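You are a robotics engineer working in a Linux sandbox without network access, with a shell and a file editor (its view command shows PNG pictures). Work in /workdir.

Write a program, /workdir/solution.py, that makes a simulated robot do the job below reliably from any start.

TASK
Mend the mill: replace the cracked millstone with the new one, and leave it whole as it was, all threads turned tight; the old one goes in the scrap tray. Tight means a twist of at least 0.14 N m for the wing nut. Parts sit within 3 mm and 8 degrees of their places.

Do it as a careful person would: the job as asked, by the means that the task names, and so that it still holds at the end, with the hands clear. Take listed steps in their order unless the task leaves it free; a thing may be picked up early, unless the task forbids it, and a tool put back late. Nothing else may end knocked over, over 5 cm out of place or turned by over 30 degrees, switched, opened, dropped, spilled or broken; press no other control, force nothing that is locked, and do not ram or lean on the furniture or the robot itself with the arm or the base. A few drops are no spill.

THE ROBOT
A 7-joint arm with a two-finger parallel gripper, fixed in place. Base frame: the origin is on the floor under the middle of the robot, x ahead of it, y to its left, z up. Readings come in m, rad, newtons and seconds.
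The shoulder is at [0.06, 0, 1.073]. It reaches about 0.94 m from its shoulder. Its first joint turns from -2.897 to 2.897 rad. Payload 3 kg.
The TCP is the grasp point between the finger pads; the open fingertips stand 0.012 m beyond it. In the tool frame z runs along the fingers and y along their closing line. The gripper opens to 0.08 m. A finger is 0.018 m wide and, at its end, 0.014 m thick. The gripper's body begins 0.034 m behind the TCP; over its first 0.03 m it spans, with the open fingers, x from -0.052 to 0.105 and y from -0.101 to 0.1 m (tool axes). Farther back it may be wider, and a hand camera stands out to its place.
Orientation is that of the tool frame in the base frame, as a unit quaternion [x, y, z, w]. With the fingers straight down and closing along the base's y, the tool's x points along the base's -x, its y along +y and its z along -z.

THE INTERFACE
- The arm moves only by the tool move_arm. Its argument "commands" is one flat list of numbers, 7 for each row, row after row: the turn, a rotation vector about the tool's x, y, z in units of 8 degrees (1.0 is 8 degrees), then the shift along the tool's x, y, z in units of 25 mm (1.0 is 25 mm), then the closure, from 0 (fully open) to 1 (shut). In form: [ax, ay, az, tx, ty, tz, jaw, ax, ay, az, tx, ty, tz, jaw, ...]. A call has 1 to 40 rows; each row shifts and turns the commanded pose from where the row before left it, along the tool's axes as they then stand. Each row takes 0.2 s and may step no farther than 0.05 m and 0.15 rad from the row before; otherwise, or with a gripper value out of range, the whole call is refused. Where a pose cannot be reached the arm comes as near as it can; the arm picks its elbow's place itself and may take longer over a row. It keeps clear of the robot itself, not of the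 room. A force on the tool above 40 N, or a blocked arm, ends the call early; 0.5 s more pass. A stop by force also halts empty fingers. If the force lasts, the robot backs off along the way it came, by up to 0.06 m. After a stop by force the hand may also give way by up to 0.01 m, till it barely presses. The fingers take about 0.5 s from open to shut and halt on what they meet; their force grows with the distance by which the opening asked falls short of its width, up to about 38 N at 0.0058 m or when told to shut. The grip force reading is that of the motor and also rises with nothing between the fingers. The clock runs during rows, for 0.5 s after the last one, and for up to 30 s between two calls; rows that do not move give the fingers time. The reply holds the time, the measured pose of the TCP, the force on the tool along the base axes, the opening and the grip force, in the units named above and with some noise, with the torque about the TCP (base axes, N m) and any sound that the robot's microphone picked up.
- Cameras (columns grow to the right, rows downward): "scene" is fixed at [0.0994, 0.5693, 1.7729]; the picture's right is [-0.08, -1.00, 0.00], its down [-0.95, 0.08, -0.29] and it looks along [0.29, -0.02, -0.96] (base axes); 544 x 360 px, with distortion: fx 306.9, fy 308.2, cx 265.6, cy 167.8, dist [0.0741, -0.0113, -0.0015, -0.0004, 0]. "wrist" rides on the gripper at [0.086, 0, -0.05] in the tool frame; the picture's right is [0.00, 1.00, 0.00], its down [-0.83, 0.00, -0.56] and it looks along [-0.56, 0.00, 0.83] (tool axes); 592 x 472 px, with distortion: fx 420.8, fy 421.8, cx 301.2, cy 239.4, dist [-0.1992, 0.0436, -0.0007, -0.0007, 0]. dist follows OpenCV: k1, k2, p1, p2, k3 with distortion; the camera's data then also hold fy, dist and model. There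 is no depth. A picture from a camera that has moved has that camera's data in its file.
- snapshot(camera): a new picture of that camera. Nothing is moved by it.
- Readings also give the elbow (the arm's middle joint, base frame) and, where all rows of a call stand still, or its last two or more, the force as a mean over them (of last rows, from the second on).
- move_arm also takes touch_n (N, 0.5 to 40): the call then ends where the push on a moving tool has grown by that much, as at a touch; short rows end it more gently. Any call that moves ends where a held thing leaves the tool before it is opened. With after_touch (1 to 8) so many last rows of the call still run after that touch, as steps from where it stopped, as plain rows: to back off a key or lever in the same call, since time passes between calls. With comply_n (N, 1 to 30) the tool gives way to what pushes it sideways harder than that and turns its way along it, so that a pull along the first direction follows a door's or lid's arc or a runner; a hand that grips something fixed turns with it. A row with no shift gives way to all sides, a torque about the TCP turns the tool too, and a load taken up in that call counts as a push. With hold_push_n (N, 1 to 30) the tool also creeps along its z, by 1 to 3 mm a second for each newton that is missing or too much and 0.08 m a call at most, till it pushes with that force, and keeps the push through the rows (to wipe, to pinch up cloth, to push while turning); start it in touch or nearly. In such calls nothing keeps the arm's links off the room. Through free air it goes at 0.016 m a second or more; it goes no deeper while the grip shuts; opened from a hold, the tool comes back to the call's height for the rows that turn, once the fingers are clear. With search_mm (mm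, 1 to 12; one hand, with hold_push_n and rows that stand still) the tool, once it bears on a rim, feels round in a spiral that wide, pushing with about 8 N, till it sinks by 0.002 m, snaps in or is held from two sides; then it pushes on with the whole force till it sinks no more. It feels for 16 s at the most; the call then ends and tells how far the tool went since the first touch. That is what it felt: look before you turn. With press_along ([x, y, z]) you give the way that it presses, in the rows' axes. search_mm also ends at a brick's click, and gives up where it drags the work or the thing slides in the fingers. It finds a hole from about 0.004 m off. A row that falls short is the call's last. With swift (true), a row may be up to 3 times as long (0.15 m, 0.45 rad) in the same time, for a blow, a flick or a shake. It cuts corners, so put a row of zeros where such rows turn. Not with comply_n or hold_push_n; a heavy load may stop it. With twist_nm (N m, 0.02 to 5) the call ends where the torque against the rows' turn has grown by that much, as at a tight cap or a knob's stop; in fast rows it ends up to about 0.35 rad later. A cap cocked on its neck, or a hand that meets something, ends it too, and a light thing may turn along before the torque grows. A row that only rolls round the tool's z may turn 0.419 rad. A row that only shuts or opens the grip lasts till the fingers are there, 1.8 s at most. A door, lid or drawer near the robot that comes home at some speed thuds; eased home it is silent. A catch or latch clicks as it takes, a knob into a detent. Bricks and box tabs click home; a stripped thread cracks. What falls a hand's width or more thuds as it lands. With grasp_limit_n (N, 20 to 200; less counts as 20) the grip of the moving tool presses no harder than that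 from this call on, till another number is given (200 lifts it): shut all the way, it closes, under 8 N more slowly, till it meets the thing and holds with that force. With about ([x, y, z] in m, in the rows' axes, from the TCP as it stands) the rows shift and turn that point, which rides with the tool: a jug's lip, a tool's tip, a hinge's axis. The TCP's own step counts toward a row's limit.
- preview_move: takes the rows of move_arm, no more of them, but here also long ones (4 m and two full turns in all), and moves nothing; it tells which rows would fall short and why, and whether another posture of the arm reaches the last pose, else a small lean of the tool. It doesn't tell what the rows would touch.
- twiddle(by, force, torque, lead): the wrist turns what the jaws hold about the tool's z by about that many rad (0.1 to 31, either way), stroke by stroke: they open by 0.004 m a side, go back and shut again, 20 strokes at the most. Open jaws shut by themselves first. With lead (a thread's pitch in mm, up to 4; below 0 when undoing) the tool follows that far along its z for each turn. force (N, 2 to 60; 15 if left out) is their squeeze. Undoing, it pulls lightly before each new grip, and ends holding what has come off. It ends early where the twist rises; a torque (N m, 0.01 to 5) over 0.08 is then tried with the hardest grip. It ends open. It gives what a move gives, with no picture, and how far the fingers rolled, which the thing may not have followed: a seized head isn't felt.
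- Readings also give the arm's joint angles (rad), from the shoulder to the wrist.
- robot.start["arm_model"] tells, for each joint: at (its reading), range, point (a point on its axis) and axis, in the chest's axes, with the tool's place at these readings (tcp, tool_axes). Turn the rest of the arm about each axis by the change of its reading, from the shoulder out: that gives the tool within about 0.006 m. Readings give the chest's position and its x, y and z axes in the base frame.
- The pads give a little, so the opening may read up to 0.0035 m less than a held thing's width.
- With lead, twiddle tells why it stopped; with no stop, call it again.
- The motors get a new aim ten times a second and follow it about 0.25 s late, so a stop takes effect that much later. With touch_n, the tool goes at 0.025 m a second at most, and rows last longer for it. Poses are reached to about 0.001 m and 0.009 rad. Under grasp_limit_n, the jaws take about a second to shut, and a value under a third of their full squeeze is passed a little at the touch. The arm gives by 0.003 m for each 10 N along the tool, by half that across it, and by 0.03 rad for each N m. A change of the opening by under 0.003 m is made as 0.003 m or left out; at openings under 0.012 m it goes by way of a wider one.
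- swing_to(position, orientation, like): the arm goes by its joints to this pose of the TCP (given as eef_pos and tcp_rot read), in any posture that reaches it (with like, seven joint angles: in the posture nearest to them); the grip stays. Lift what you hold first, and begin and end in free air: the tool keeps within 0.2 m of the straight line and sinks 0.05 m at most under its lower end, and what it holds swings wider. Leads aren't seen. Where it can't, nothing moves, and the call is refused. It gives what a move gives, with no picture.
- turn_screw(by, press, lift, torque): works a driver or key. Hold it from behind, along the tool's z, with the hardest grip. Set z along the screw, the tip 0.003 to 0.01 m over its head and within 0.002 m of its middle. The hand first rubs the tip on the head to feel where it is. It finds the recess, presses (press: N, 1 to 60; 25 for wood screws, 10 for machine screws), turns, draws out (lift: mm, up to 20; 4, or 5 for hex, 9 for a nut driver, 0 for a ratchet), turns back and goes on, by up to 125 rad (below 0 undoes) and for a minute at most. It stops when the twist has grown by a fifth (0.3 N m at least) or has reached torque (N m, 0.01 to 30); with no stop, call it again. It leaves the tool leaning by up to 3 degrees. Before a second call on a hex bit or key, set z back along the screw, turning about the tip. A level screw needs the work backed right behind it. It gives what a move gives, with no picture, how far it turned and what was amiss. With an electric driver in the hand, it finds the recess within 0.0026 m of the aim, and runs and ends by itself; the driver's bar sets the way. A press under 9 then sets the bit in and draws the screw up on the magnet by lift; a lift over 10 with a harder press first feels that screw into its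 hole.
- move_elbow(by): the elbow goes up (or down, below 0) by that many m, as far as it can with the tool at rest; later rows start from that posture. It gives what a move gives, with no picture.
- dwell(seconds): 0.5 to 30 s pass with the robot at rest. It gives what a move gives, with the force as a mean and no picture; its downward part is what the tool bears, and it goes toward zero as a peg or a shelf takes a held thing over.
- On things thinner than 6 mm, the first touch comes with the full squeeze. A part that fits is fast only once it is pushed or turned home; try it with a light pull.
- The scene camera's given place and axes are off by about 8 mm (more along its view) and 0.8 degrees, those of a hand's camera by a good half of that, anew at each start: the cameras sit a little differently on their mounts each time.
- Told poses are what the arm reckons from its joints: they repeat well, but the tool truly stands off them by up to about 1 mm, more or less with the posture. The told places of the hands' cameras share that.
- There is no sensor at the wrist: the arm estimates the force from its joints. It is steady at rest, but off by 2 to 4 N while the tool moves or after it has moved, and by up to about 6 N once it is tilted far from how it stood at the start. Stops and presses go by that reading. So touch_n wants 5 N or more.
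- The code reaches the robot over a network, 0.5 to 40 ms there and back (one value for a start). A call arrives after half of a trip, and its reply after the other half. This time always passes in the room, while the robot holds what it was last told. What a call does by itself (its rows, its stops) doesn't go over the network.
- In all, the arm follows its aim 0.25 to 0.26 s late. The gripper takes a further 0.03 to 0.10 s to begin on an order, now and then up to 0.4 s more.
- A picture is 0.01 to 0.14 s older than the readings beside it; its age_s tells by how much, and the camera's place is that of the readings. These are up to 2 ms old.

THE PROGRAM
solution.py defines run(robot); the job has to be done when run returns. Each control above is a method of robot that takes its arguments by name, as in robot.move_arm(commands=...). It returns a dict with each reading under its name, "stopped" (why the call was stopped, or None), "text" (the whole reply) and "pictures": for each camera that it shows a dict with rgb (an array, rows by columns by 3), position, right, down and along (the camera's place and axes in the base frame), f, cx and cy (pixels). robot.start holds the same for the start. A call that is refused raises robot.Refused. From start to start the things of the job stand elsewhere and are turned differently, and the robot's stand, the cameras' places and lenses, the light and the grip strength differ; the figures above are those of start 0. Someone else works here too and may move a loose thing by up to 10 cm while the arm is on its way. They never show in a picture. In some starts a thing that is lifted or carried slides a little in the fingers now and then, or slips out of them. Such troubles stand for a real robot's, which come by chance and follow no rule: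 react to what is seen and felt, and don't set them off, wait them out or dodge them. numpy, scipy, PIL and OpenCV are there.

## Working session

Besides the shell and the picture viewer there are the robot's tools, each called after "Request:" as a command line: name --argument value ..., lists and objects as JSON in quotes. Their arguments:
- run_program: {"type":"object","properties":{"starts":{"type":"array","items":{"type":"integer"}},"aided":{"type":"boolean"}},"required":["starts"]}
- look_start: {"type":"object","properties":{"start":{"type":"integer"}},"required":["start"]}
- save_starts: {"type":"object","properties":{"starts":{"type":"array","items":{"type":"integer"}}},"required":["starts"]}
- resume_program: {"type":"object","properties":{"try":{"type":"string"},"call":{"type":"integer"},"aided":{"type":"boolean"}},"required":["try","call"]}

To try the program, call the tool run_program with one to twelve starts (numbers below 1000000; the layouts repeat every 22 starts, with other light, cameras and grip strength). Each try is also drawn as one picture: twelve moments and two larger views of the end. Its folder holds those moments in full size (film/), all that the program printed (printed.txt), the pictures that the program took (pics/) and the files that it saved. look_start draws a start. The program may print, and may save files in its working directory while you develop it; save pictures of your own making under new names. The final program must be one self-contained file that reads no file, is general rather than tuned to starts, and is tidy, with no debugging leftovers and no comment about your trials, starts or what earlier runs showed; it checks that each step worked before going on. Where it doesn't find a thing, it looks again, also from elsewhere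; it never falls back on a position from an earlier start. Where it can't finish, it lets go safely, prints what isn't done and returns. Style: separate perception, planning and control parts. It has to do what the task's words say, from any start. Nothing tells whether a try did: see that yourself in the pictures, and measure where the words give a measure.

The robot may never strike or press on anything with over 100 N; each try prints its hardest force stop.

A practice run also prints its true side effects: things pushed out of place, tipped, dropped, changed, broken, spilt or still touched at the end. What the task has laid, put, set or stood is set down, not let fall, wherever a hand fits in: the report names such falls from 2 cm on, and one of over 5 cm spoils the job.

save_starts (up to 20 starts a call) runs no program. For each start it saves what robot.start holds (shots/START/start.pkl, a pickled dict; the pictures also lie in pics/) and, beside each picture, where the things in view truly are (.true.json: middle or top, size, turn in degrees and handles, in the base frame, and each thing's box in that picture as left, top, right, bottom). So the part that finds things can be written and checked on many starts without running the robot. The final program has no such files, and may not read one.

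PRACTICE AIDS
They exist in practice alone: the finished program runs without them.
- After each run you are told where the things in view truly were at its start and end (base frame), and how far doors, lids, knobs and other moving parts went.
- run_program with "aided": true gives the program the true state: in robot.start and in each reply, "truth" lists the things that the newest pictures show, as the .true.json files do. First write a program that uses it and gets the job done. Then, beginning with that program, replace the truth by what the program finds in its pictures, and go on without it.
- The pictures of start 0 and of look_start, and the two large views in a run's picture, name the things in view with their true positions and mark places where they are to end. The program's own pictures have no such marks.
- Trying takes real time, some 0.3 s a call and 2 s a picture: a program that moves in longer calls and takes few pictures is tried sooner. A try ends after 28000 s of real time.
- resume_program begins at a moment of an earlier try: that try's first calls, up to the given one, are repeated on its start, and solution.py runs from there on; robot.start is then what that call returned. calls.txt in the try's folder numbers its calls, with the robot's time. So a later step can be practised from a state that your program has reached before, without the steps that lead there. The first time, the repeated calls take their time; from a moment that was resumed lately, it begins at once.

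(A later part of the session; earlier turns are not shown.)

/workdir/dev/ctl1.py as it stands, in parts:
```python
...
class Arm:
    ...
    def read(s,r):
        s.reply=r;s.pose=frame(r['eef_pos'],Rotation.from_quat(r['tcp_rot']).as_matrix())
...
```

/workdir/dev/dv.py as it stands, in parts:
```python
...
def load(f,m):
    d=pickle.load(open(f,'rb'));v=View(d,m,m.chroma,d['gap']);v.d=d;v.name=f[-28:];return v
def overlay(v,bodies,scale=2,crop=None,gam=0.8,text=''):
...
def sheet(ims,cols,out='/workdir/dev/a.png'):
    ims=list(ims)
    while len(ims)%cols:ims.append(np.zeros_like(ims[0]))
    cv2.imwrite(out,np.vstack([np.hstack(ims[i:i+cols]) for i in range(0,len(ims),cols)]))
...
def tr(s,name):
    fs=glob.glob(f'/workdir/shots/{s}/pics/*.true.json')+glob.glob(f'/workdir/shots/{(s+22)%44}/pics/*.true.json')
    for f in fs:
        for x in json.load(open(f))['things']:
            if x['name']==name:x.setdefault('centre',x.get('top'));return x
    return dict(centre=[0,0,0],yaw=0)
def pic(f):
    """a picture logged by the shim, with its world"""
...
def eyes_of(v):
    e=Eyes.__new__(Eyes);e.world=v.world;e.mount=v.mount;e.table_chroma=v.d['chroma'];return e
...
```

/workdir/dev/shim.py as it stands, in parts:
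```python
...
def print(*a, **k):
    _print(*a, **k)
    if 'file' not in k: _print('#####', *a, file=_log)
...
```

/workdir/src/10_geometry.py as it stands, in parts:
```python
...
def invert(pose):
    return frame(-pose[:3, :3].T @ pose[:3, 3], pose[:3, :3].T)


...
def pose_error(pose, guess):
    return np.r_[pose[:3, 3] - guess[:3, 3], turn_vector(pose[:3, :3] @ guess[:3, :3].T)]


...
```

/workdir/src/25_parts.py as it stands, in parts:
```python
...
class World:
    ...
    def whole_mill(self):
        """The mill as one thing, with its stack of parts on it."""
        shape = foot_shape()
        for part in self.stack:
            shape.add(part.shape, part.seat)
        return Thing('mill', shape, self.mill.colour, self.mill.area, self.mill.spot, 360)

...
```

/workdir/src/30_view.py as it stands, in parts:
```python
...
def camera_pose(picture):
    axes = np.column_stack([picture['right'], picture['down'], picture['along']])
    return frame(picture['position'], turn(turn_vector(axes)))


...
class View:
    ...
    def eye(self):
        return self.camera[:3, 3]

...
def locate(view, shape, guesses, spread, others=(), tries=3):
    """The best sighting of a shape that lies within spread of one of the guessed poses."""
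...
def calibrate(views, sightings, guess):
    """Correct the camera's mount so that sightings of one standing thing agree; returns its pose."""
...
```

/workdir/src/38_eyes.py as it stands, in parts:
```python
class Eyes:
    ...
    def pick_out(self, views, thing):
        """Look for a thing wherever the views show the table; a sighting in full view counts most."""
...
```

Request:
run_program --starts '[1,2,3,4,5,6]' --aided true

```text
start 1: the program ran to its end; ended at 883 s after 679 calls; force stops 0; side effects: none; picture: runs/027_start1/film.png
truly, at the start (base frame, m): seed mill foot middle [0.588, 0.545, 0.815], turned -70.0 degrees; new millstone middle [0.417, 0.471, 0.75], turned 19.0 degrees; runner stone middle [0.588, 0.545, 0.856], turned -70.0 degrees; mill crank middle [0.603, 0.506, 0.887], turned -70.0 degrees; wing nut middle [0.588, 0.545, 0.888], turned -70.0 degrees; cracked millstone middle [0.588, 0.545, 0.832], turned -70.0 degrees; scrap tray top [0.785, 0.375, 0.744], turned -45.0 degrees
truly, at the end (base frame, m): seed mill foot middle [0.586, 0.549, 0.815], turned -73.0 degrees; new millstone middle [0.586, 0.548, 0.832], turned -71.0 degrees; runner stone middle [0.586, 0.549, 0.856], turned -72.0 degrees; mill crank middle [0.592, 0.508, 0.887], turned -81.0 degrees; wing nut middle [0.586, 0.549, 0.888], turned -3.0 degrees; cracked millstone middle [0.784, 0.375, 0.754], turned 49.0 degrees; scrap tray top [0.785, 0.375, 0.744], turned -45.0 degrees
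take off the wing nut: the fingers missed the wing nut
take off the wing nut: the fingers missed the wing nut
take off the crank: the crank is not where it was
screw the wing nut tight: the hand did not get where it should: None
screw the wing nut tight: the hand did not get where it should: None
The mill is mended.

start 2: the program ran to its end; ended at 576 s after 377 calls; force stops 0; side effects: none; picture: runs/027_start2/film.png
truly, at the start (base frame, m): seed mill foot middle [0.691, -0.045, 0.815], turned -23.0 degrees; new millstone middle [0.6, 0.109, 0.75], turned 90.0 degrees; runner stone middle [0.691, -0.045, 0.856], turned -23.0 degrees; mill crank middle [0.73, -0.061, 0.887], turned -23.0 degrees; wing nut middle [0.691, -0.045, 0.888], turned -23.0 degrees; cracked millstone middle [0.691, -0.045, 0.832], turned -23.0 degrees; scrap tray top [0.67, -0.34, 0.744], turned -90.0 degrees
truly, at the end (base frame, m): seed mill foot middle [0.69, -0.045, 0.815], turned -22.0 degrees; new millstone middle [0.69, -0.044, 0.832], turned 97.0 degrees; runner stone middle [0.689, -0.045, 0.856], turned -22.0 degrees; mill crank middle [0.806, 0.252, 0.753], turned -150.0 degrees; wing nut middle [0.642, -0.186, 0.752], turned 67.0 degrees; cracked millstone middle [0.669, -0.338, 0.754], turned -44.0 degrees; scrap tray top [0.67, -0.34, 0.744], turned -90.0 degrees
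fit the new stone: the new stone is not where it was
fit the crank: the crank did not go down the spindle
fit the crank: the crank slipped out of the fingers
fit the crank: the crank is not where it was
fit the crank: the crank is not where it was
fit the crank: the crank is not where it was
fit the crank: the crank is not where it was
Not done: fit the crank; screw the wing nut tight; draw the hand back

start 3: the program ran to its end; ended at 879 s after 694 calls; force stops 0; side effects: none; picture: runs/027_start3/film.png
truly, at the start (base frame, m): seed mill foot middle [0.5, 0.505, 0.815], turned 19.0 degrees; new millstone middle [0.226, 0.505, 0.75], turned -65.0 degrees; runner stone middle [0.5, 0.505, 0.856], turned 19.0 degrees; mill crank middle [0.54, 0.518, 0.887], turned 19.0 degrees; wing nut middle [0.5, 0.505, 0.888], turned 19.0 degrees; cracked millstone middle [0.5, 0.505, 0.832], turned 19.0 degrees; scrap tray top [0.679, 0.339, 0.744], turned -45.0 degrees
truly, at the end (base frame, m): seed mill foot middle [0.499, 0.505, 0.815], turned 19.0 degrees; new millstone middle [0.499, 0.505, 0.832], turned 80.0 degrees; runner stone middle [0.499, 0.504, 0.856], turned 6.0 degrees; mill crank middle [0.477, 0.539, 0.887], turned 123.0 degrees; wing nut middle [0.499, 0.505, 0.888], turned 6.0 degrees; cracked millstone middle [0.679, 0.339, 0.754], turned -172.0 degrees; scrap tray top [0.679, 0.339, 0.744], turned -45.0 degrees
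fit the runner: the runner is not where it was
screw the wing nut tight: the hand did not get where it should: None
screw the wing nut tight: the hand did not get where it should: None
The mill is mended.

start 4: the program ran to its end; ended at 304 s after 198 calls; force stops 0; side effects: none; picture: runs/027_start4/film.png
truly, at the start (base frame, m): seed mill foot middle [0.454, 0.696, 0.815], turned -26.0 degrees; new millstone middle [0.52, 0.505, 0.75], turned -23.0 degrees; runner stone middle [0.454, 0.696, 0.856], turned -26.0 degrees; mill crank middle [0.491, 0.678, 0.887], turned -26.0 degrees; wing nut middle [0.454, 0.696, 0.888], turned -26.0 degrees; cracked millstone middle [0.454, 0.696, 0.832], turned -26.0 degrees; scrap tray top [0.749, 0.34, 0.744], turned -45.0 degrees
truly, at the end (base frame, m): seed mill foot middle [0.454, 0.696, 0.815], turned -26.0 degrees; new millstone middle [0.52, 0.505, 0.75], turned -23.0 degrees; runner stone middle [0.453, 0.696, 0.856], turned -26.0 degrees; mill crank middle [0.494, 0.677, 0.883], turned -26.0 degrees; wing nut middle [0.354, 0.534, 0.752], turned -3.0 degrees; cracked millstone middle [0.453, 0.696, 0.832], turned -26.0 degrees; scrap tray top [0.749, 0.34, 0.744], turned -45.0 degrees
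take off the crank: something keeps the fingers off the crank
take off the crank: the hand cannot get at the crank
take off the crank: the hand cannot get at the crank
take off the crank: the hand cannot get at the crank
take off the crank: the hand cannot get at the crank
take off the crank: the hand cannot get at the crank
Not done: take off the crank; take off the runner; put the cracked stone in the scrap tray; fit the new stone; fit the runner; fit the crank; screw the wing nut tight; draw the hand back

start 5: the program ran to its end; ended at 946 s after 748 calls; force stops 0; side effects: none; picture: runs/027_start5/film.png
truly, at the start (base frame, m): seed mill foot middle [0.741, 0.37, 0.815], turned -78.0 degrees; new millstone middle [0.555, 0.643, 0.75], turned 118.0 degrees; runner stone middle [0.741, 0.37, 0.856], turned -78.0 degrees; mill crank middle [0.75, 0.329, 0.887], turned -78.0 degrees; wing nut middle [0.741, 0.37, 0.888], turned -78.0 degrees; cracked millstone middle [0.741, 0.37, 0.832], turned -78.0 degrees; scrap tray top [0.67, 0.16, 0.744], turned -90.0 degrees; scrap tray middle [0.67, 0.16, 0.752], turned -90.0 degrees
truly, at the end (base frame, m): seed mill foot middle [0.74, 0.372, 0.815], turned -80.0 degrees; new millstone middle [0.74, 0.372, 0.832], turned 49.0 degrees; runner stone middle [0.739, 0.372, 0.856], turned 40.0 degrees; mill crank middle [0.775, 0.394, 0.887], turned 31.0 degrees; wing nut middle [0.74, 0.372, 0.888], turned -14.0 degrees; cracked millstone middle [0.669, 0.162, 0.754], turned 102.0 degrees; scrap tray top [0.67, 0.16, 0.744], turned -90.0 degrees
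take off the crank: the crank is not where it was
screw the wing nut tight: the wing nut did not go down the spindle
screw the wing nut tight: the hand did not get where it should: None
screw the wing nut tight: row 1 steps farther than a row can; nothing moved
screw the wing nut tight: the hand did not get where it should: stopped in row 4: the held thing left the tool; the commanded pose is now the measured one
screw the wing nut tight: the hand did not get where it should: None
The mill is mended.

start 6: the program ran to its end; ended at 177 s after 150 calls; force stops 0; side effects: none; picture: runs/027_start6/film.png
truly, at the start (base frame, m): seed mill foot middle [0.765, 0.05, 0.815], turned -89.0 degrees; new millstone middle [0.564, 0.172, 0.75], turned -165.0 degrees; runner stone middle [0.765, 0.05, 0.856], turned -89.0 degrees; mill crank middle [0.766, 0.008, 0.887], turned -89.0 degrees; wing nut middle [0.765, 0.05, 0.888], turned -89.0 degrees; cracked millstone middle [0.765, 0.05, 0.832], turned -89.0 degrees; scrap tray top [0.67, -0.19, 0.744], turned -90.0 degrees
truly, at the end (base frame, m): seed mill foot middle [0.765, 0.05, 0.815], turned -89.0 degrees; new millstone middle [0.564, 0.172, 0.75], turned -165.0 degrees; runner stone middle [0.765, 0.05, 0.856], turned -89.0 degrees; mill crank middle [0.766, 0.008, 0.887], turned -89.0 degrees; wing nut middle [0.765, 0.05, 0.888], turned -89.0 degrees; cracked millstone middle [0.765, 0.05, 0.832], turned -89.0 degrees; scrap tray top [0.67, -0.19, 0.744], turned -90.0 degrees
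find the mill, the new stone and the tray: the mill is not where it was first seen
find the mill, the new stone and the tray: the mill is not where it was first seen
find the mill, the new stone and the tray: the mill is not where it was first seen
find the mill, the new stone and the tray: the mill is not where it was first seen
find the mill, the new stone and the tray: the mill is not where it was first seen
find the mill, the new stone and the tray: the mill is not where it was first seen
draw the hand back: the arm finds no way there
draw the hand back: the arm finds no way there
draw the hand back: the arm finds no way there
draw the hand back: the arm finds no way there
draw the hand back: the arm finds no way there
draw the hand back: the arm finds no way there
Not done: find the mill, the new stone and the tray; take off the wing nut; take off the crank; take off the runner; put the cracked stone in the scrap tray; fit the new stone; fit the runner; fit the crank; screw the wing nut tight; draw the hand back
```

```bash
cd /workdir; cat > dev/ctx.sh <<'EOF'
# ctx.sh run before after [max]: context of setbacks, without swings
grep -v " swing " /workdir/runs/$1/log.txt | sed "s/{'touch_n': 10}/T/; s/stopped in row/STOP/; s/the force on the tool changed.*//" | grep -B$2 -A$3 -m${4:-9} "#####" | cut -c1-170
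EOF
echo ---1; bash dev/ctx.sh 027_start1 7 3 5; echo ---6; head -42 runs/027_start6/log.txt | cut -c1-200; tail -14 runs/027_start6/log.txt | cut -c1-200
```

```text
---1
c43 t63.2 move_6 p[587.5 546.6 891.6] g16.1 F[3, -12, -4] Mz0.08 q3 0.16 q7 -1.72  
c44 t64.9 move_6 p[587.2 547.8 891.8] g16.1 F[3, -11, -3] Mz-0.08 q3 0.23 q7 -2.32  
c45 t66.2 move_1 p[587.3 547.7 891.9] g52.1 F[-2, 1, 1] Mz-0.07 q3 0.23 q7 -2.32  
c46 t68.6 move_9 p[582.9 553.4 896.8] g52.7 F[-2, -2, 0] Mz0.05 q3 -0.28 q7 0.63  
c47 t69.3 move_1 p[585.3 548.9 892.5] g52.1 F[-2, 2, 0] Mz0.01 q3 -0.28 q7 0.62  
c48 t70.7 move_1 p[586.0 547.6 892.1] g41.2 F[-1, -1, -1] Mz0.05 q3 -0.28 q7 0.62  
c49 t71.7 move_1 p[585.2 548.5 892.0] g52.4 F[-2, 1, 0] Mz-0.04 q3 -0.28 q7 0.62  
##### take off the wing nut: the fingers missed the wing nut
c50 t73.2 move_5 p[585.5 548.4 990.1] g52.4 F[-2, 1, -2] Mz-0.04 q3 -0.29 q7 0.64  
c54 pic 010
      SEE mill q0.85 [585.9 548.7 740.6] yaw[-69.7] tilt[0.0] ERR [-2.1 2.7 0.6] yaw [0.3] truetilt 0  
--
c83 t118.6 move_6 p[586.9 548.0 893.7] g16.1 F[2, -6, 3] Mz0.04 q3 0.17 q7 -1.71  
c84 t120.3 move_6 p[587.1 547.9 893.5] g16.1 F[3, -9, 6] Mz0.08 q3 0.29 q7 -2.30  
c85 t122.5 move_1 p[587.1 547.9 893.6] g52.1 F[0, 1, -1] Mz0.09 q3 0.29 q7 -2.30  
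c86 t124.8 move_9 p[580.5 552.9 890.2] g52.1 F[-1, 1, -1] Mz0.00 q3 -0.23 q7 0.65  
c87 t125.5 move_1 p[586.2 548.8 892.2] g52.1 F[-1, 3, -1] Mz0.05 q3 -0.24 q7 0.64  
c88 t127.0 move_1 p[586.3 547.8 892.9] g41.5 F[0, 0, 0] Mz-0.01 q3 -0.24 q7 0.64  
c89 t127.9 move_1 p[585.6 548.6 892.8] g52.4 F[-2, 3, 0] Mz0.11 q3 -0.24 q7 0.65  
##### take off the wing nut: the fingers missed the wing nut
c90 t129.4 move_5 p[585.8 547.9 989.7] g52.4 F[-3, 2, -2] Mz0.02 q3 -0.24 q7 0.66  
c94 pic 013
      SEE mill q0.85 [586.0 548.6 740.6] yaw[-69.7] tilt[0.0] ERR [-2.0 2.6 0.6] yaw [0.3] truetilt 0  
--
      SEE wing nut q0.82 [568.6 318.3 739.8] yaw[176.8] tilt[0.1] ERR [-1.4 2.4 0.0] yaw [-0.2] truetilt 0  
===== take off the crank
c206 t303.7 move_8 p[570.3 317.5 989.7] g52.1 F[-2, 1, -1] Mz0.08 q3 0.08 q7 -2.90  
c212 t314.8 move_3 p[602.9 504.7 930.4] g52.1 F[-1, 1, -1] Mz0.09 q3 -0.40 q7 1.81  
c213 t315.7 move_1 p[602.9 504.7 929.9] g36.0 F[-1, 0, -1] Mz-0.05 q3 -0.41 q7 1.81  
c214 pic 018
      SEE crank q0.46 [585.6 549.1 867.3] yaw[-50.0] tilt[10.6] ERR [8.2 7.1 0.3] yaw [16.0] truetilt 11  REJECTED
##### take off the crank: the crank is not where it was
c215 t317.6 move_4 p[602.8 504.2 989.9] g36.0 F[-1, 1, 0] Mz-0.02 q3 -0.42 q7 1.83  
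c220 pic 019
      SEE mill q0.80 [585.6 549.3 740.5] yaw[-69.7] tilt[0.0] ERR [-2.4 2.3 0.5] yaw [0.3] truetilt 0  
--
c441 t629.3 move_2 p[585.3 549.2 896.6] g16.1 F[6, -1, -12] Mz0.13 q3 -0.30 q7 -0.13  
c442 t630.3 move_2 p[585.3 549.1 896.7] g16.1 F[6, -2, -9] Mz0.11 q3 -0.33 q7 0.05  
c443 t631.2 move_2 p[585.4 549.0 896.7] g16.1 F[7, -2, -9] Mz0.03 q3 -0.39 q7 0.21  
c444 t632.1 move_2 p[585.3 548.9 896.8] g16.1 F[8, -3, -10] Mz0.08 q3 -0.41 q7 0.38  
c445 t633.1 move_2 p[585.3 548.8 896.9] g16.1 F[6, -2, -10] Mz0.15 q3 -0.44 q7 0.56  
c446 t634.5 move_1 p[585.4 548.8 897.0] g52.1 F[-1, 1, -1] Mz0.06 q3 -0.44 q7 0.56  
c447 t636.8 move_9 p[582.1 553.4 903.4] g52.1 F[-2, 3, 1] Mz0.10 q3 0.12 q7 -2.37  
##### screw the wing nut tight: the hand did not get where it should: None
c448 t638.4 move_5 p[582.8 551.8 989.0] g52.1 F[-2, 1, 0] Mz0.04 q3 0.10 q7 -2.37  
c450 t640.3 move_3 p[586.3 548.3 929.6] g52.1 F[-1, 2, 1] Mz0.11 q3 0.04 q7 -2.40  
c451 t641.0 move_1 p[586.1 548.4 929.9] g52.1 F[-1, 1, 1] Mz0.10 q3 0.04 q7 -2.40  
--
c515 t709.0 move_2 p[584.8 549.1 895.2] g16.1 F[-5, 6, 1] Mz-0.04 q3 -0.30 q7 -0.13  
c516 t709.9 move_2 p[584.7 549.2 895.2] g16.1 F[-8, 4, 2] Mz0.00 q3 -0.33 q7 0.05  
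c517 t710.8 move_2 p[584.7 549.3 895.1] g16.1 F[-8, 6, 2] Mz-0.01 q3 -0.35 q7 0.22  
c518 t711.7 move_2 p[584.4 549.3 895.0] g16.1 F[-10, 4, 1] Mz0.17 q3 -0.41 q7 0.39  
c519 t712.5 move_1 p[584.4 549.4 894.9] g16.1 F[-12, 7, 2] Mz0.06 q3 -0.44 q7 0.56  
c520 t713.8 move_1 p[584.3 549.5 895.0] g52.1 F[-1, 2, 0] Mz0.03 q3 -0.44 q7 0.56  
c521 t716.1 move_9 p[591.6 544.3 893.2] g52.1 F[0, 0, -2] Mz0.13 q3 0.11 q7 -2.37  
##### screw the wing nut tight: the hand did not get where it should: None
c522 t717.7 move_5 p[590.7 543.6 991.2] g52.1 F[-1, 0, -2] Mz-0.14 q3 0.10 q7 -2.37  
c527 t725.9 move_3 p[584.3 549.6 930.0] g52.1 F[0, 0, -1] Mz0.14 q3 -0.01 q7 0.73  
c528 t726.6 move_1 p[584.2 549.4 929.7] g52.1 F[0, 0, -1] Mz0.14 q3 -0.01 q7 0.73  
---6
===== find the mill, the new stone and the tray
c1 t2.4 swing p[479.6 9.6 1200.2] g79.9 F[-2, 2, 1] Mz0.00 [0.03, -0.39, -0.0, 2.13, -0.0, 1.48, 0.0]  
c2 pic 000
c3 t4.3 swing p[409.5 -232.8 1200.0] g79.9 F[0, 2, 0] Mz0.12 [-0.56, -0.4, -0.02, 2.14, -0.01, 1.47, 0.01]  
c4 pic 001
c5 t6.3 swing p[479.5 10.3 1199.9] g79.9 F[-1, -1, 0] Mz0.07 [0.03, -0.4, -0.0, 2.14, 0.0, 1.47, 0.01]  
c6 t8.1 swing p[398.2 249.0 1199.9] g79.9 F[-1, 0, -1] Mz0.04 [0.62, -0.4, 0.01, 2.14, 0.0, 1.47, 0.0]  
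c7 pic 002
      SEE mill q0.85 [755.9 55.4 738.4] yaw[-89.6] tilt[0.3] ERR [-9.4 5.4 -1.6] yaw [-0.6] truetilt 0  
c8 t11.7 swing p[604.3 167.5 1122.3] g79.9 F[-1, 0, -1] Mz0.18 [0.51, 0.04, -0.08, 1.91, -0.46, 1.25, -0.62]  
c9 t14.0 swing p[756.1 56.1 1000.7] g79.9 F[-1, 0, 0] Mz0.04 [0.24, 0.48, -0.0, 1.68, -0.93, 1.04, -1.24]  
c10 pic 003
c11 t15.6 swing p[747.8 46.4 990.6] g79.9 F[-1, 0, -1] Mz0.17 [0.15, 0.5, 0.01, 1.6, -0.47, 1.08, -1.75]  
c12 t17.1 swing p[755.7 56.1 1000.5] g79.9 F[-1, 0, -1] Mz-0.08 [0.06, 0.52, 0.03, 1.51, -0.02, 1.1, -2.26]  
c13 pic 004
c14 t19.8 swing p[755.5 56.1 1000.6] g79.9 F[-1, 0, 0] Mz0.03 [0.09, 0.52, -0.01, 1.51, 0.0, 1.11, -1.48]  
c15 t21.6 swing p[756.0 55.7 1000.1] g79.9 F[-1, 0, -1] Mz0.05 [0.08, 0.53, 0.01, 1.51, -0.0, 1.11, -0.7]  
c16 pic 005
c17 t23.5 swing p[755.9 55.6 1000.0] g79.9 F[-1, 2, -2] Mz0.01 [0.1, 0.52, -0.03, 1.51, 0.02, 1.11, 0.08]  
c18 t25.2 swing p[755.9 55.4 1000.1] g79.9 F[0, 0, -1] Mz0.10 [0.11, 0.52, -0.04, 1.51, 0.02, 1.11, 0.86]  
c19 pic 006
c20 t27.4 swing p[755.5 55.2 1000.3] g79.9 F[1, 2, 2] Mz0.07 [-0.07, 0.43, 0.03, 1.78, 1.0, 0.87, 1.31]  
c21 pic 007
##### find the mill, the new stone and the tray: the mill is not where it was first seen
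c22 t30.3 swing p[628.5 70.4 1122.9] g79.9 F[1, 2, 0] Mz0.08 [-0.05, 0.01, 0.04, 1.96, 0.5, 1.17, 0.65]  
c23 t31.9 swing p[479.7 10.0 1200.9] g79.9 F[0, 0, 1] Mz-0.02 [0.02, -0.4, 0.0, 2.14, 0.0, 1.47, -0.0]  
c24 pic 008
c25 t33.9 swing p[409.5 -233.4 1199.6] g79.9 F[-2, 0, 2] Mz-0.01 [-0.57, -0.4, -0.02, 2.14, -0.0, 1.47, 0.0]  
c26 pic 009
c27 t35.7 swing p[479.9 9.9 1199.6] g79.9 F[1, 0, 0] Mz0.09 [0.03, -0.39, -0.01, 2.14, 0.0, 1.47, 0.0]  
c28 t37.5 swing p[398.2 249.1 1200.1] g79.9 F[-2, 0, 0] Mz0.10 [0.61, -0.4, 0.02, 2.14, 0.01, 1.47, -0.0]  
c29 pic 010
      SEE mill q0.85 [755.1 55.4 738.5] yaw[-89.5] tilt[0.2] ERR [-10.2 5.4 -1.5] yaw [-0.5] truetilt 0  
c30 t41.3 swing p[604.1 166.9 1122.2] g79.9 F[-2, -1, 1] Mz0.10 [0.5, 0.04, -0.07, 1.91, -0.46, 1.25, -0.62]  
c31 t42.8 swing p[754.9 55.0 1000.0] g79.9 F[0, 0, -2] Mz0.01 [0.24, 0.48, -0.0, 1.69, -0.93, 1.03, -1.24]  
c32 pic 011
c33 t44.4 swing p[747.7 44.6 990.2] g79.9 F[0, 0, 0] Mz0.10 [0.15, 0.5, 0.01, 1.6, -0.47, 1.07, -1.75]  
c34 t45.8 swing p[755.4 55.5 999.6] g79.9 F[-1, -1, -2] Mz0.04 [0.07, 0.52, 0.01, 1.51, -0.01, 1.11, -2.26]  
c35 pic 012
c36 t47.7 swing p[755.3 55.5 999.9] g79.9 F[0, 0, -1] Mz0.07 [0.09, 0.52, -0.02, 1.51, 0.01, 1.11, -1.48]  
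c37 t49.5 swing p[755.2 55.2 1000.1] g79.9 F[-2, 1, 1] Mz-0.06 [0.08, 0.52, 0.0, 1.51, 0.0, 1.11, -0.7]  
c38 pic 013
##### draw the hand back: the arm finds no way there
   refused swing_to it found no way there; nothing moved [ 2.09 -0.28  0.37  2.07  0.32  1.37  0.12]
   refused swing_to it found no way there; nothing moved [ 1.81 -0.19  0.36  2.04  0.41  1.31  0.26]
##### draw the hand back: the arm finds no way there
   refused swing_to it found no way there; nothing moved [ 2.09 -0.28  0.37  2.07  0.32  1.37  0.12]
   refused swing_to it found no way there; nothing moved [ 1.81 -0.19  0.36  2.04  0.41  1.31  0.26]
##### draw the hand back: the arm finds no way there
   refused swing_to it found no way there; nothing moved [ 2.09 -0.28  0.37  2.07  0.32  1.37  0.12]
   refused swing_to it found no way there; nothing moved [ 1.81 -0.19  0.36  2.04  0.41  1.31  0.26]
##### draw the hand back: the arm finds no way there
   refused swing_to it found no way there; nothing moved [ 2.09 -0.28  0.37  2.07  0.32  1.37  0.12]
   refused swing_to it found no way there; nothing moved [ 1.81 -0.19  0.36  2.04  0.41  1.31  0.26]
##### draw the hand back: the arm finds no way there
##### Not done: find the mill, the new stone and the tray; take off the wing nut; take off the crank; take off the runner; put the cracked stone in the scrap tray; fit the new stone; fit the runner; f
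```

```bash
cd /workdir && cat > dev/u3.py <<'EOF'
exec(open('/workdir/dev/dv.py').read())
r=sys.argv[1];n=None
for l in open(f'/workdir/runs/{r}/log.txt'):
    if ' pic ' in l:
        n=int(l.split()[-1]);d=pickle.load(open(f'/workdir/runs/{r}/{n:03d}.pkl','rb'));T=camera_pose(d)@invert(d['told'])
    if 'SEE' in l:print(n,'yaw %4.0f lean %3.0f z %3.0f'%(np.degrees(np.arctan2(T[1,1],T[0,1]))+90,np.degrees(np.arcsin(T[2,0])),T[2,3]*1e3-740),l.strip()[4:150])
print(pose_error(d['corr'],np.eye(4)))
EOF
python dev/u3.py 027_start1 | head -50; sed -n 22,46p runs/027_start1/log.txt | cut -c1-150
```

```text
2 yaw  260 lean   4 z 460 mill q0.84 [594.2 549.1 741.4] yaw[-70.2] tilt[0.4] ERR [6.3 3.6 1.4] yaw [-0.2] truetilt 0
7 yaw  106 lean  45 z 261 scrap tray q0.88 [783.5 377.4 739.7] yaw[134.9] tilt[0.1] ERR [-1.5 2.4 -8.3] yaw [-0.1] truetilt 0
7 yaw  106 lean  45 z 261 new stone q0.94 [414.8 472.5 740.6] yaw[-0.5] tilt[0.5] ERR [-2.2 1.4 0.6] yaw [0.5] truetilt 0
8 yaw  -70 lean   0 z 191 wing nut q0.89 [586.4 547.7 876.3] yaw[-69.8] tilt[0.2] ERR [-1.6 2.7 0.5] yaw [0.2] truetilt 0
9 yaw  -70 lean  -0 z 151 wing nut q0.89 [586.5 547.6 876.2] yaw[-70.0] tilt[0.2] ERR [-1.5 2.6 0.4] yaw [0.0] truetilt 0
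10 yaw  -24 lean  20 z 300 mill q0.85 [585.9 548.7 740.6] yaw[-69.7] tilt[0.0] ERR [-2.1 2.7 0.6] yaw [0.3] truetilt 0
10 yaw  -24 lean  20 z 300 wing nut q0.90 [586.2 548.3 878.6] yaw[107.0] tilt[0.0] ERR [-1.8 2.3 1.8] yaw [-0.0] truetilt 0
11 yaw  -73 lean  -0 z 190 wing nut q0.89 [586.2 548.5 876.8] yaw[107.0] tilt[0.1] ERR [-1.8 2.5 0.0] yaw [-0.0] truetilt 0
12 yaw  -73 lean  -0 z 152 wing nut q0.92 [586.2 548.9 876.8] yaw[106.8] tilt[0.1] ERR [-1.8 2.8 -0.0] yaw [-0.2] truetilt 0
13 yaw  -24 lean  20 z 300 mill q0.85 [586.0 548.6 740.6] yaw[-69.7] tilt[0.0] ERR [-2.0 2.6 0.6] yaw [0.3] truetilt 0
13 yaw  -24 lean  20 z 300 wing nut q0.91 [586.0 548.4 878.5] yaw[91.2] tilt[0.1] ERR [-2.0 2.4 0.7] yaw [0.2] truetilt 0
14 yaw  -89 lean  -0 z 190 wing nut q0.89 [586.2 548.5 878.1] yaw[91.0] tilt[0.2] ERR [-1.9 2.5 0.3] yaw [-0.0] truetilt 0
15 yaw  -89 lean  -0 z 153 wing nut q0.91 [586.4 548.7 878.0] yaw[90.8] tilt[0.2] ERR [-1.6 2.7 0.2] yaw [-0.2] truetilt 0
16 yaw   20 lean   0 z  95 wing nut q0.85 [568.2 317.9 819.6] yaw[177.3] tilt[0.9] ERR [-1.7 1.7 -0.2] yaw [0.3] truetilt 0 slip [-1.4 -1.0 -0.0] [1.1 -0.4 22.6]
17 yaw   20 lean   0 z  93 wing nut q0.82 [568.6 318.3 739.8] yaw[176.8] tilt[0.1] ERR [-1.4 2.4 0.0] yaw [-0.2] truetilt 0
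18 yaw  110 lean  -0 z 190 crank q0.46 [585.6 549.1 867.3] yaw[-50.0] tilt[10.6] ERR [8.2 7.1 0.3] yaw [16.0] truetilt 11  REJECTED
19 yaw  -24 lean  20 z 300 mill q0.80 [585.6 549.3 740.5] yaw[-69.7] tilt[0.0] ERR [-2.4 2.3 0.5] yaw [0.3] truetilt 0
19 yaw  -24 lean  20 z 300 crank q0.80 [585.0 550.2 868.2] yaw[-65.7] tilt[12.3] ERR [-2.2 1.6 -0.1] yaw [0.3] truetilt 11
20 yaw  114 lean  12 z 190 crank q0.76 [585.4 549.9 867.8] yaw[-66.0] tilt[13.2] ERR [-1.6 1.1 -1.3] yaw [-0.0] truetilt 11
21 yaw  114 lean  13 z 132 crank q0.91 [585.7 549.6 867.3] yaw[-65.9] tilt[11.6] ERR [-1.3 1.3 -0.5] yaw [0.1] truetilt 11
22 yaw  168 lean   0 z  95 crank q0.89 [289.9 612.3 819.9] yaw[-12.2] tilt[0.4] ERR [-1.6 1.4 -0.9] yaw [-0.2] truetilt 1 slip [0.6 0.0 0.3] [-0.4 -0.3 -0.1]
23 yaw  168 lean   0 z  93 crank q0.86 [287.9 612.6 739.8] yaw[-12.2] tilt[0.2] ERR [-1.6 0.7 -0.3] yaw [-0.2] truetilt 0
24 yaw  -40 lean  45 z 190 runner q0.97 [585.4 549.7 842.4] yaw[-69.1] tilt[0.0] ERR [-1.6 1.7 0.4] yaw [-0.1] truetilt 0
25 yaw  -39 lean  45 z 119 runner q0.68 [585.5 549.6 842.6] yaw[-69.0] tilt[0.0] ERR [-1.5 1.6 0.6] yaw [-0.0] truetilt 0
26 yaw  -47 lean  45 z  96 runner q0.74 [426.2 281.7 819.7] yaw[-77.6] tilt[1.5] ERR [-1.1 1.0 -0.4] yaw [-0.6] truetilt 0 slip [0.1 -0.1 0.8] [0.1 1.4 0.5]
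27 yaw  -47 lean  45 z  95 runner q0.97 [425.8 282.6 740.1] yaw[-77.4] tilt[0.1] ERR [-1.2 1.7 0.1] yaw [-0.4] truetilt 0
28 yaw  -39 lean  45 z 178 cracked stone q0.98 [585.8 549.3 822.9] yaw[-69.7] tilt[0.1] ERR [-1.2 2.3 0.9] yaw [-0.7] truetilt 0
29 yaw  -40 lean  45 z 100 cracked stone q0.83 [585.5 549.3 822.0] yaw[-67.7] tilt[0.0] ERR [-1.5 2.3 0.0] yaw [1.3] truetilt 0
30 yaw   80 lean  35 z 104 cracked stone q0.92 [783.9 378.5 828.1] yaw[49.3] tilt[8.6] ERR [-0.8 3.0 -1.1] yaw [1.3] truetilt 10 slip [1.1 -1.1 1.7] [-0.2 1.6 0.8]
30 yaw   80 lean  35 z 104 scrap tray q0.82 [783.4 377.5 740.0] yaw[135.1] tilt[0.2] ERR [-1.6 2.5 -8.0] yaw [0.1] truetilt 0
31 yaw   80 lean  33 z 103 cracked stone q1.00 [783.0 377.1 744.3] yaw[46.8] tilt[0.1] ERR [-1.0 2.1 0.3] yaw [-2.2] truetilt 0
32 yaw  169 lean  45 z  96 new stone q0.99 [415.2 472.6 740.6] yaw[-1.0] tilt[0.5] ERR [-1.8 1.5 0.6] yaw [0.0] truetilt 0
33 yaw  169 lean  45 z  16 new stone q0.97 [415.3 472.5 739.9] yaw[-0.9] tilt[0.4] ERR [-1.7 1.4 -0.1] yaw [0.1] truetilt 0
34 yaw  100 lean  45 z 179 new stone q0.98 [585.2 549.4 903.5] yaw[-69.5] tilt[0.4] ERR [-1.8 2.3 0.5] yaw [0.5] truetilt 0 slip [-0.5 -0.4 0.3] [0.1 0.5 0.0]
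34 yaw  100 lean  45 z 179 mill q0.87 [585.8 548.9 740.5] yaw[-69.7] tilt[0.0] ERR [-2.2 1.9 0.5] yaw [0.3] truetilt 0
35 yaw  100 lean  45 z 103 new stone q0.98 [586.1 549.0 827.4] yaw[-69.4] tilt[0.7] ERR [-1.8 1.8 0.4] yaw [0.6] truetilt 1 slip [-0.1 -0.4 0.3] [0.6 1.1 -0.5]
36 yaw   80 lean  44 z  98 new stone q0.98 [585.3 548.5 822.9] yaw[-87.9] tilt[1.1] ERR [-1.7 1.3 -0.1] yaw [0.1] truetilt 1 slip [0.4 -0.6 0.4] [2.2 2.1 -1.1]
37 yaw   80 lean  44 z 177 new stone q0.99 [585.1 549.2 822.8] yaw[-87.9] tilt[0.2] ERR [-1.9 2.2 0.8] yaw [0.1] truetilt 0
38 yaw  -48 lean  45 z  96 runner q0.96 [425.8 282.6 739.9] yaw[-77.4] tilt[0.3] ERR [-1.2 1.6 -0.1] yaw [-0.4] truetilt 0
39 yaw  -47 lean  45 z  16 runner q0.68 [425.8 282.7 740.0] yaw[-77.4] tilt[0.3] ERR [-1.3 1.8 -0.0] yaw [-0.4] truetilt 0
40 yaw  -40 lean  45 z 190 runner q0.72 [587.3 548.3 915.1] yaw[-70.1] tilt[1.6] ERR [-2.0 1.4 0.1] yaw [-0.1] truetilt 0 slip [0.8 -0.2 0.2] [0.0 1.6 0.5]
40 yaw  -40 lean  45 z 190 mill q0.92 [585.4 549.2 740.5] yaw[-69.6] tilt[0.0] ERR [-2.6 2.2 0.5] yaw [0.4] truetilt 0
41 yaw  -39 lean  44 z 118 runner q0.72 [585.6 549.3 842.6] yaw[-69.6] tilt[0.9] ERR [-1.5 1.5 0.6] yaw [-0.6] truetilt 1 slip [0.7 0.4 0.2] [-0.3 2.0 -0.1]
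42 yaw  -39 lean  44 z 190 runner q0.96 [585.4 549.5 842.3] yaw[-69.3] tilt[0.0] ERR [-1.6 1.5 0.3] yaw [-0.3] truetilt 0
43 yaw  168 lean   0 z  94 crank q0.86 [288.3 612.4 739.6] yaw[-12.2] tilt[0.5] ERR [-1.2 0.5 -0.4] yaw [-0.2] truetilt 0
44 yaw  168 lean   0 z  15 crank q0.79 [288.0 612.5 739.8] yaw[-12.3] tilt[0.4] ERR [-1.4 0.5 -0.4] yaw [-0.3] truetilt 0
45 yaw  111 lean   0 z 190 crank q0.89 [586.7 548.1 915.3] yaw[-69.0] tilt[0.6] ERR [-1.2 1.5 -0.7] yaw [0.0] truetilt 1 slip [-0.4 -0.2 -0.3] [0.5 -0.1 -0.0]
45 yaw  111 lean   0 z 190 mill q0.96 [586.0 548.8 740.4] yaw[-69.6] tilt[0.0] ERR [-2.0 1.8 0.4] yaw [0.4] truetilt 0
46 yaw  111 lean   0 z 138 crank q0.82 [585.8 548.5 865.4] yaw[-69.0] tilt[2.1] ERR [-1.1 1.0 -0.1] yaw [0.0] truetilt 2 slip [-0.1 -0.5 -1.7] [0.5 1.8 -0.2]
47 yaw  111 lean   0 z 190 crank q0.80 [585.2 550.1 868.8] yaw[-69.4] tilt[14.2] ERR [-1.3 2.0 -1.1] yaw [-0.4] truetilt 13
c20 t25.4 swing p[589.7 544.0 1000.8] g80.0 F[-4, -1, 1] Mz-0.38 [0.66, 0.61, 0.02, 1.51, 0.94, 0.91, 1.42]  
c21 pic 007
      SEE scrap tray q0.88 [783.5 377.4 739.7] yaw[134.9] tilt[0.1] ERR [-1.5 2.4 -8.3] yaw [-0.1] truetilt 0  
      SEE new stone q0.94 [414.8 472.5 740.6] yaw[-0.5] tilt[0.5] ERR [-2.2 1.4 0.6] yaw [0.5] truetilt 0  
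===== take off the wing nut
c22 t33.4 swing p[575.0 557.3 993.6] g80.0 F[-2, 0, 2] Mz-0.15 [0.67, 0.67, 0.07, 1.38, 0.59, 1.01, 0.59]  
c23 t35.2 swing p[573.7 556.5 990.0] g80.0 F[-2, 0, 0] Mz0.06 [0.74, 0.72, 0.04, 1.24, 0.28, 1.14, -0.26]  
c24 t37.1 swing p[585.9 547.5 989.7] g80.0 F[-2, 1, 1] Mz0.05 [0.79, 0.78, 0.03, 1.11, -0.03, 1.25, -1.11]  
c25 t38.2 move_3 p[586.5 548.0 931.1] g80.0 F[0, 0, 0] Mz0.03 q3 0.04 q7 -1.10  
c26 t39.1 move_1 p[586.5 548.0 930.7] g52.1 F[-1, 1, 0] Mz-0.03 q3 0.04 q7 -1.10  
c27 pic 008
      SEE wing nut q0.89 [586.4 547.7 876.3] yaw[-69.8] tilt[0.2] ERR [-1.6 2.7 0.5] yaw [0.2] truetilt 0  
c28 t40.2 move_1 p[586.9 547.4 930.0] g52.1 F[-1, 1, -1] Mz-0.02 q3 0.04 q7 -1.11  
c29 t42.7 move_10{'touch_n': 10} p[586.3 547.9 890.4] g52.1 F[0, 3, -1] Mz0.06 q3 0.04 q7 -1.11  
c30 pic 009
      SEE wing nut q0.89 [586.5 547.6 876.2] yaw[-70.0] tilt[0.2] ERR [-1.5 2.6 0.4] yaw [0.0] truetilt 0  
c31 t44.1 move_1{'touch_n': 10} p[586.3 547.6 891.4] g52.1 F[0, 3, -1] Mz0.05 q3 0.04 q7 -1.10  
c32 t44.8 move_1 p[586.3 547.5 891.2] g52.1 F[0, 3, -1] Mz0.05 q3 0.04 q7 -1.10  
c33 t46.0 move_1 p[586.6 547.6 891.2] g17.0 F[1, 4, -1] Mz0.02 q3 0.04 q7 -1.10  
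c34 t48.5 move_6 p[586.4 547.2 891.3] g16.1 F[-3, 1, -2] Mz-0.08 q3 0.15 q7 -1.68  
c35 t50.2 move_6 p[586.4 546.7 891.6] g16.1 F[-3, -3, -2] Mz-0.01 q3 0.24 q7 -2.33  
c36 t52.3 move_1 p[586.5 546.8 890.2] g52.1 F[-1, 0, 0] Mz0.01 q3 0.24 q7 -2.33  
c37 t54.6 move_9 p[587.1 548.8 894.6] g52.1 F[-1, 2, -1] Mz-0.04 q3 -0.28 q7 0.63  
c38 t55.3 move_1 p[585.7 548.0 891.7] g52.1 F[-2, 2, -1] Mz0.24 q3 -0.28 q7 0.63  
c39 t56.3 move_1 p[586.2 546.8 890.9] g16.1 F[-1, -1, -1] Mz0.06 q3 -0.28 q7 0.63  
```

```bash
cd /workdir && cat > dev/u4.py <<'EOF'
exec(open('/workdir/dev/dv.py').read())
r=sys.argv[1];s=int(r.split('start')[1])
vs=[pic(f'/workdir/runs/{r}/{i:03d}.pkl') for i in range(8)];m=vs[0].mount
for v in vs:v.mount=m
w=vs[0].world;e=eyes_of(vs[0]);whole=w.whole_mill();print(e.pick_out(vs[:3],whole),whole.position,tr(s,'seed mill foot')['centre'])
ims=[]
for size in (0.006,0.003,0.001):
    S=[locate(v,whole.shape,[whole.pose],[size]*3+[3*size]*3) for v in vs[3:]]
    print(size,[round(x.quality,2) for x in S]);print(np.array([pose_error(x.pose,whole.pose) for x in S])*1e3)
    if size==0.006:ims=[overlay(v,[(whole.shape,x.pose)],crop=470) for v,x in zip(vs[3:],S)]
    whole.pose=calibrate(vs[3:],S,whole.pose);print(whole.position,pose_error(m.correction,np.eye(4)))
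sheet(ims,3)
EOF
export OMP_NUM_THREADS=1; python dev/u4.py 027_start1; python dev/u4.py 027_start6
```

```text
True [0.5942 0.5491 0.7414] [0.588, 0.545, 0.815]
0.006 [0.92, 0.87, 0.9, 0.89, 0.92]
[[ -9.684    4.8426  -1.993   -0.1751   3.5383   7.9917]
 [-11.9706   3.729    0.1462  -3.4266   4.5517   7.2884]
 [ -2.9433   2.5603   0.4234   2.0527  -0.7963   4.5989]
 [ -4.0449  -6.5608  -0.0945  -3.2677  -6.722    3.1159]
 [-11.1165  -6.9702  -1.3377 -10.4382  -3.7368   7.8244]]
[0.5863 0.5477 0.7408] [ 0.0047 -0.0022 -0.001   0.0063  0.0001 -0.0002]
0.003 [0.92, 0.87, 0.9, 0.89, 0.92]
[[ 0.0973  0.1422 -0.1326 -1.0373 -1.3916  1.8943]
 [-0.1355  0.0431 -0.1815 -2.1326 -0.9341  1.4444]
 [-0.1062 -0.0055  0.1118 -2.3624  0.4279 -1.3679]
 [-0.0932 -0.097  -0.3507 -0.912   0.2634 -2.8178]
 [ 0.2708 -0.2404  0.5738 -2.4339 -1.4844  1.6914]]
[0.5863 0.5477 0.7407] [ 0.0047 -0.0022 -0.0009  0.0065  0.0002 -0.0003]
0.001 [0.92, 0.87, 0.9, 0.89, 0.92]
[[ 0.1154  0.1143 -0.1434 -0.2444 -1.0745  1.2223]
 [-0.1593  0.0739 -0.1601 -1.1273 -0.7257  0.421 ]
 [-0.1013  0.0363  0.1135 -1.4055  0.7499 -1.1818]
 [-0.0932 -0.1072 -0.3185 -0.0243  0.6569 -2.3421]
 [ 0.2584 -0.1614  0.5363 -1.1861 -1.1479  1.2005]]
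[0.5863 0.5477 0.7407] [ 0.0047 -0.0022 -0.0009  0.0065  0.0003 -0.0004]
True [0.7559 0.0554 0.7384] [0.765, 0.05, 0.815]
0.006 [0.95, 0.41, 0.84, 0.87, 0.92]
[[  7.7542 -15.0287   5.3826  -0.611    8.4328   5.0375]
 [  8.7781 -12.548   -7.3072  -9.3633   4.9597   7.868 ]
 [ -0.6074  -7.8324  -1.6769   1.1602   8.1142   6.2341]
 [  7.4257   4.1723  -1.3015   1.1206   2.7606   5.6823]
 [ 17.4571  -1.0257   5.4734  -3.631    3.9647   3.7458]]
[0.7647 0.05   0.7402] [-0.0039  0.0091  0.001   0.0016 -0.0044 -0.0014]
0.003 [0.95, 0.86, 0.84, 0.88, 0.93]
[[ 0.4107 -0.0054  0.8856  1.0217  1.4439  0.6832]
 [ 0.7952 -0.9941  0.7838 -0.4231  0.6523 -0.7708]
 [-0.22   -0.9082  0.6486 -1.5853  3.4758 -1.5054]
 [ 0.1192  0.3787  1.0043  0.6405  4.3413 -2.072 ]
 [ 0.3808 -0.69    0.8954  1.2095  4.3139 -0.5124]]
[0.7653 0.0496 0.7398] [-0.0045  0.0087  0.0024  0.0007 -0.0029 -0.0023]
0.001 [0.95, 0.86, 0.84, 0.87, 0.92]
[[ 0.0154  0.0546  0.0162  0.9289  1.6315  0.7782]
 [-0.0869  0.0629 -0.0839 -0.3665  0.2315  0.3204]
 [-0.026  -0.1431 -0.1924 -0.4656  1.6187 -0.2879]
 [ 0.0148  0.0724  0.1674  0.3827  1.5102 -0.7675]
 [ 0.0421 -0.0465  0.0674 -0.3648  1.5975 -0.2832]]
[0.7653 0.0496 0.7397] [-0.0045  0.0087  0.0025  0.0006 -0.0029 -0.0022]
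```

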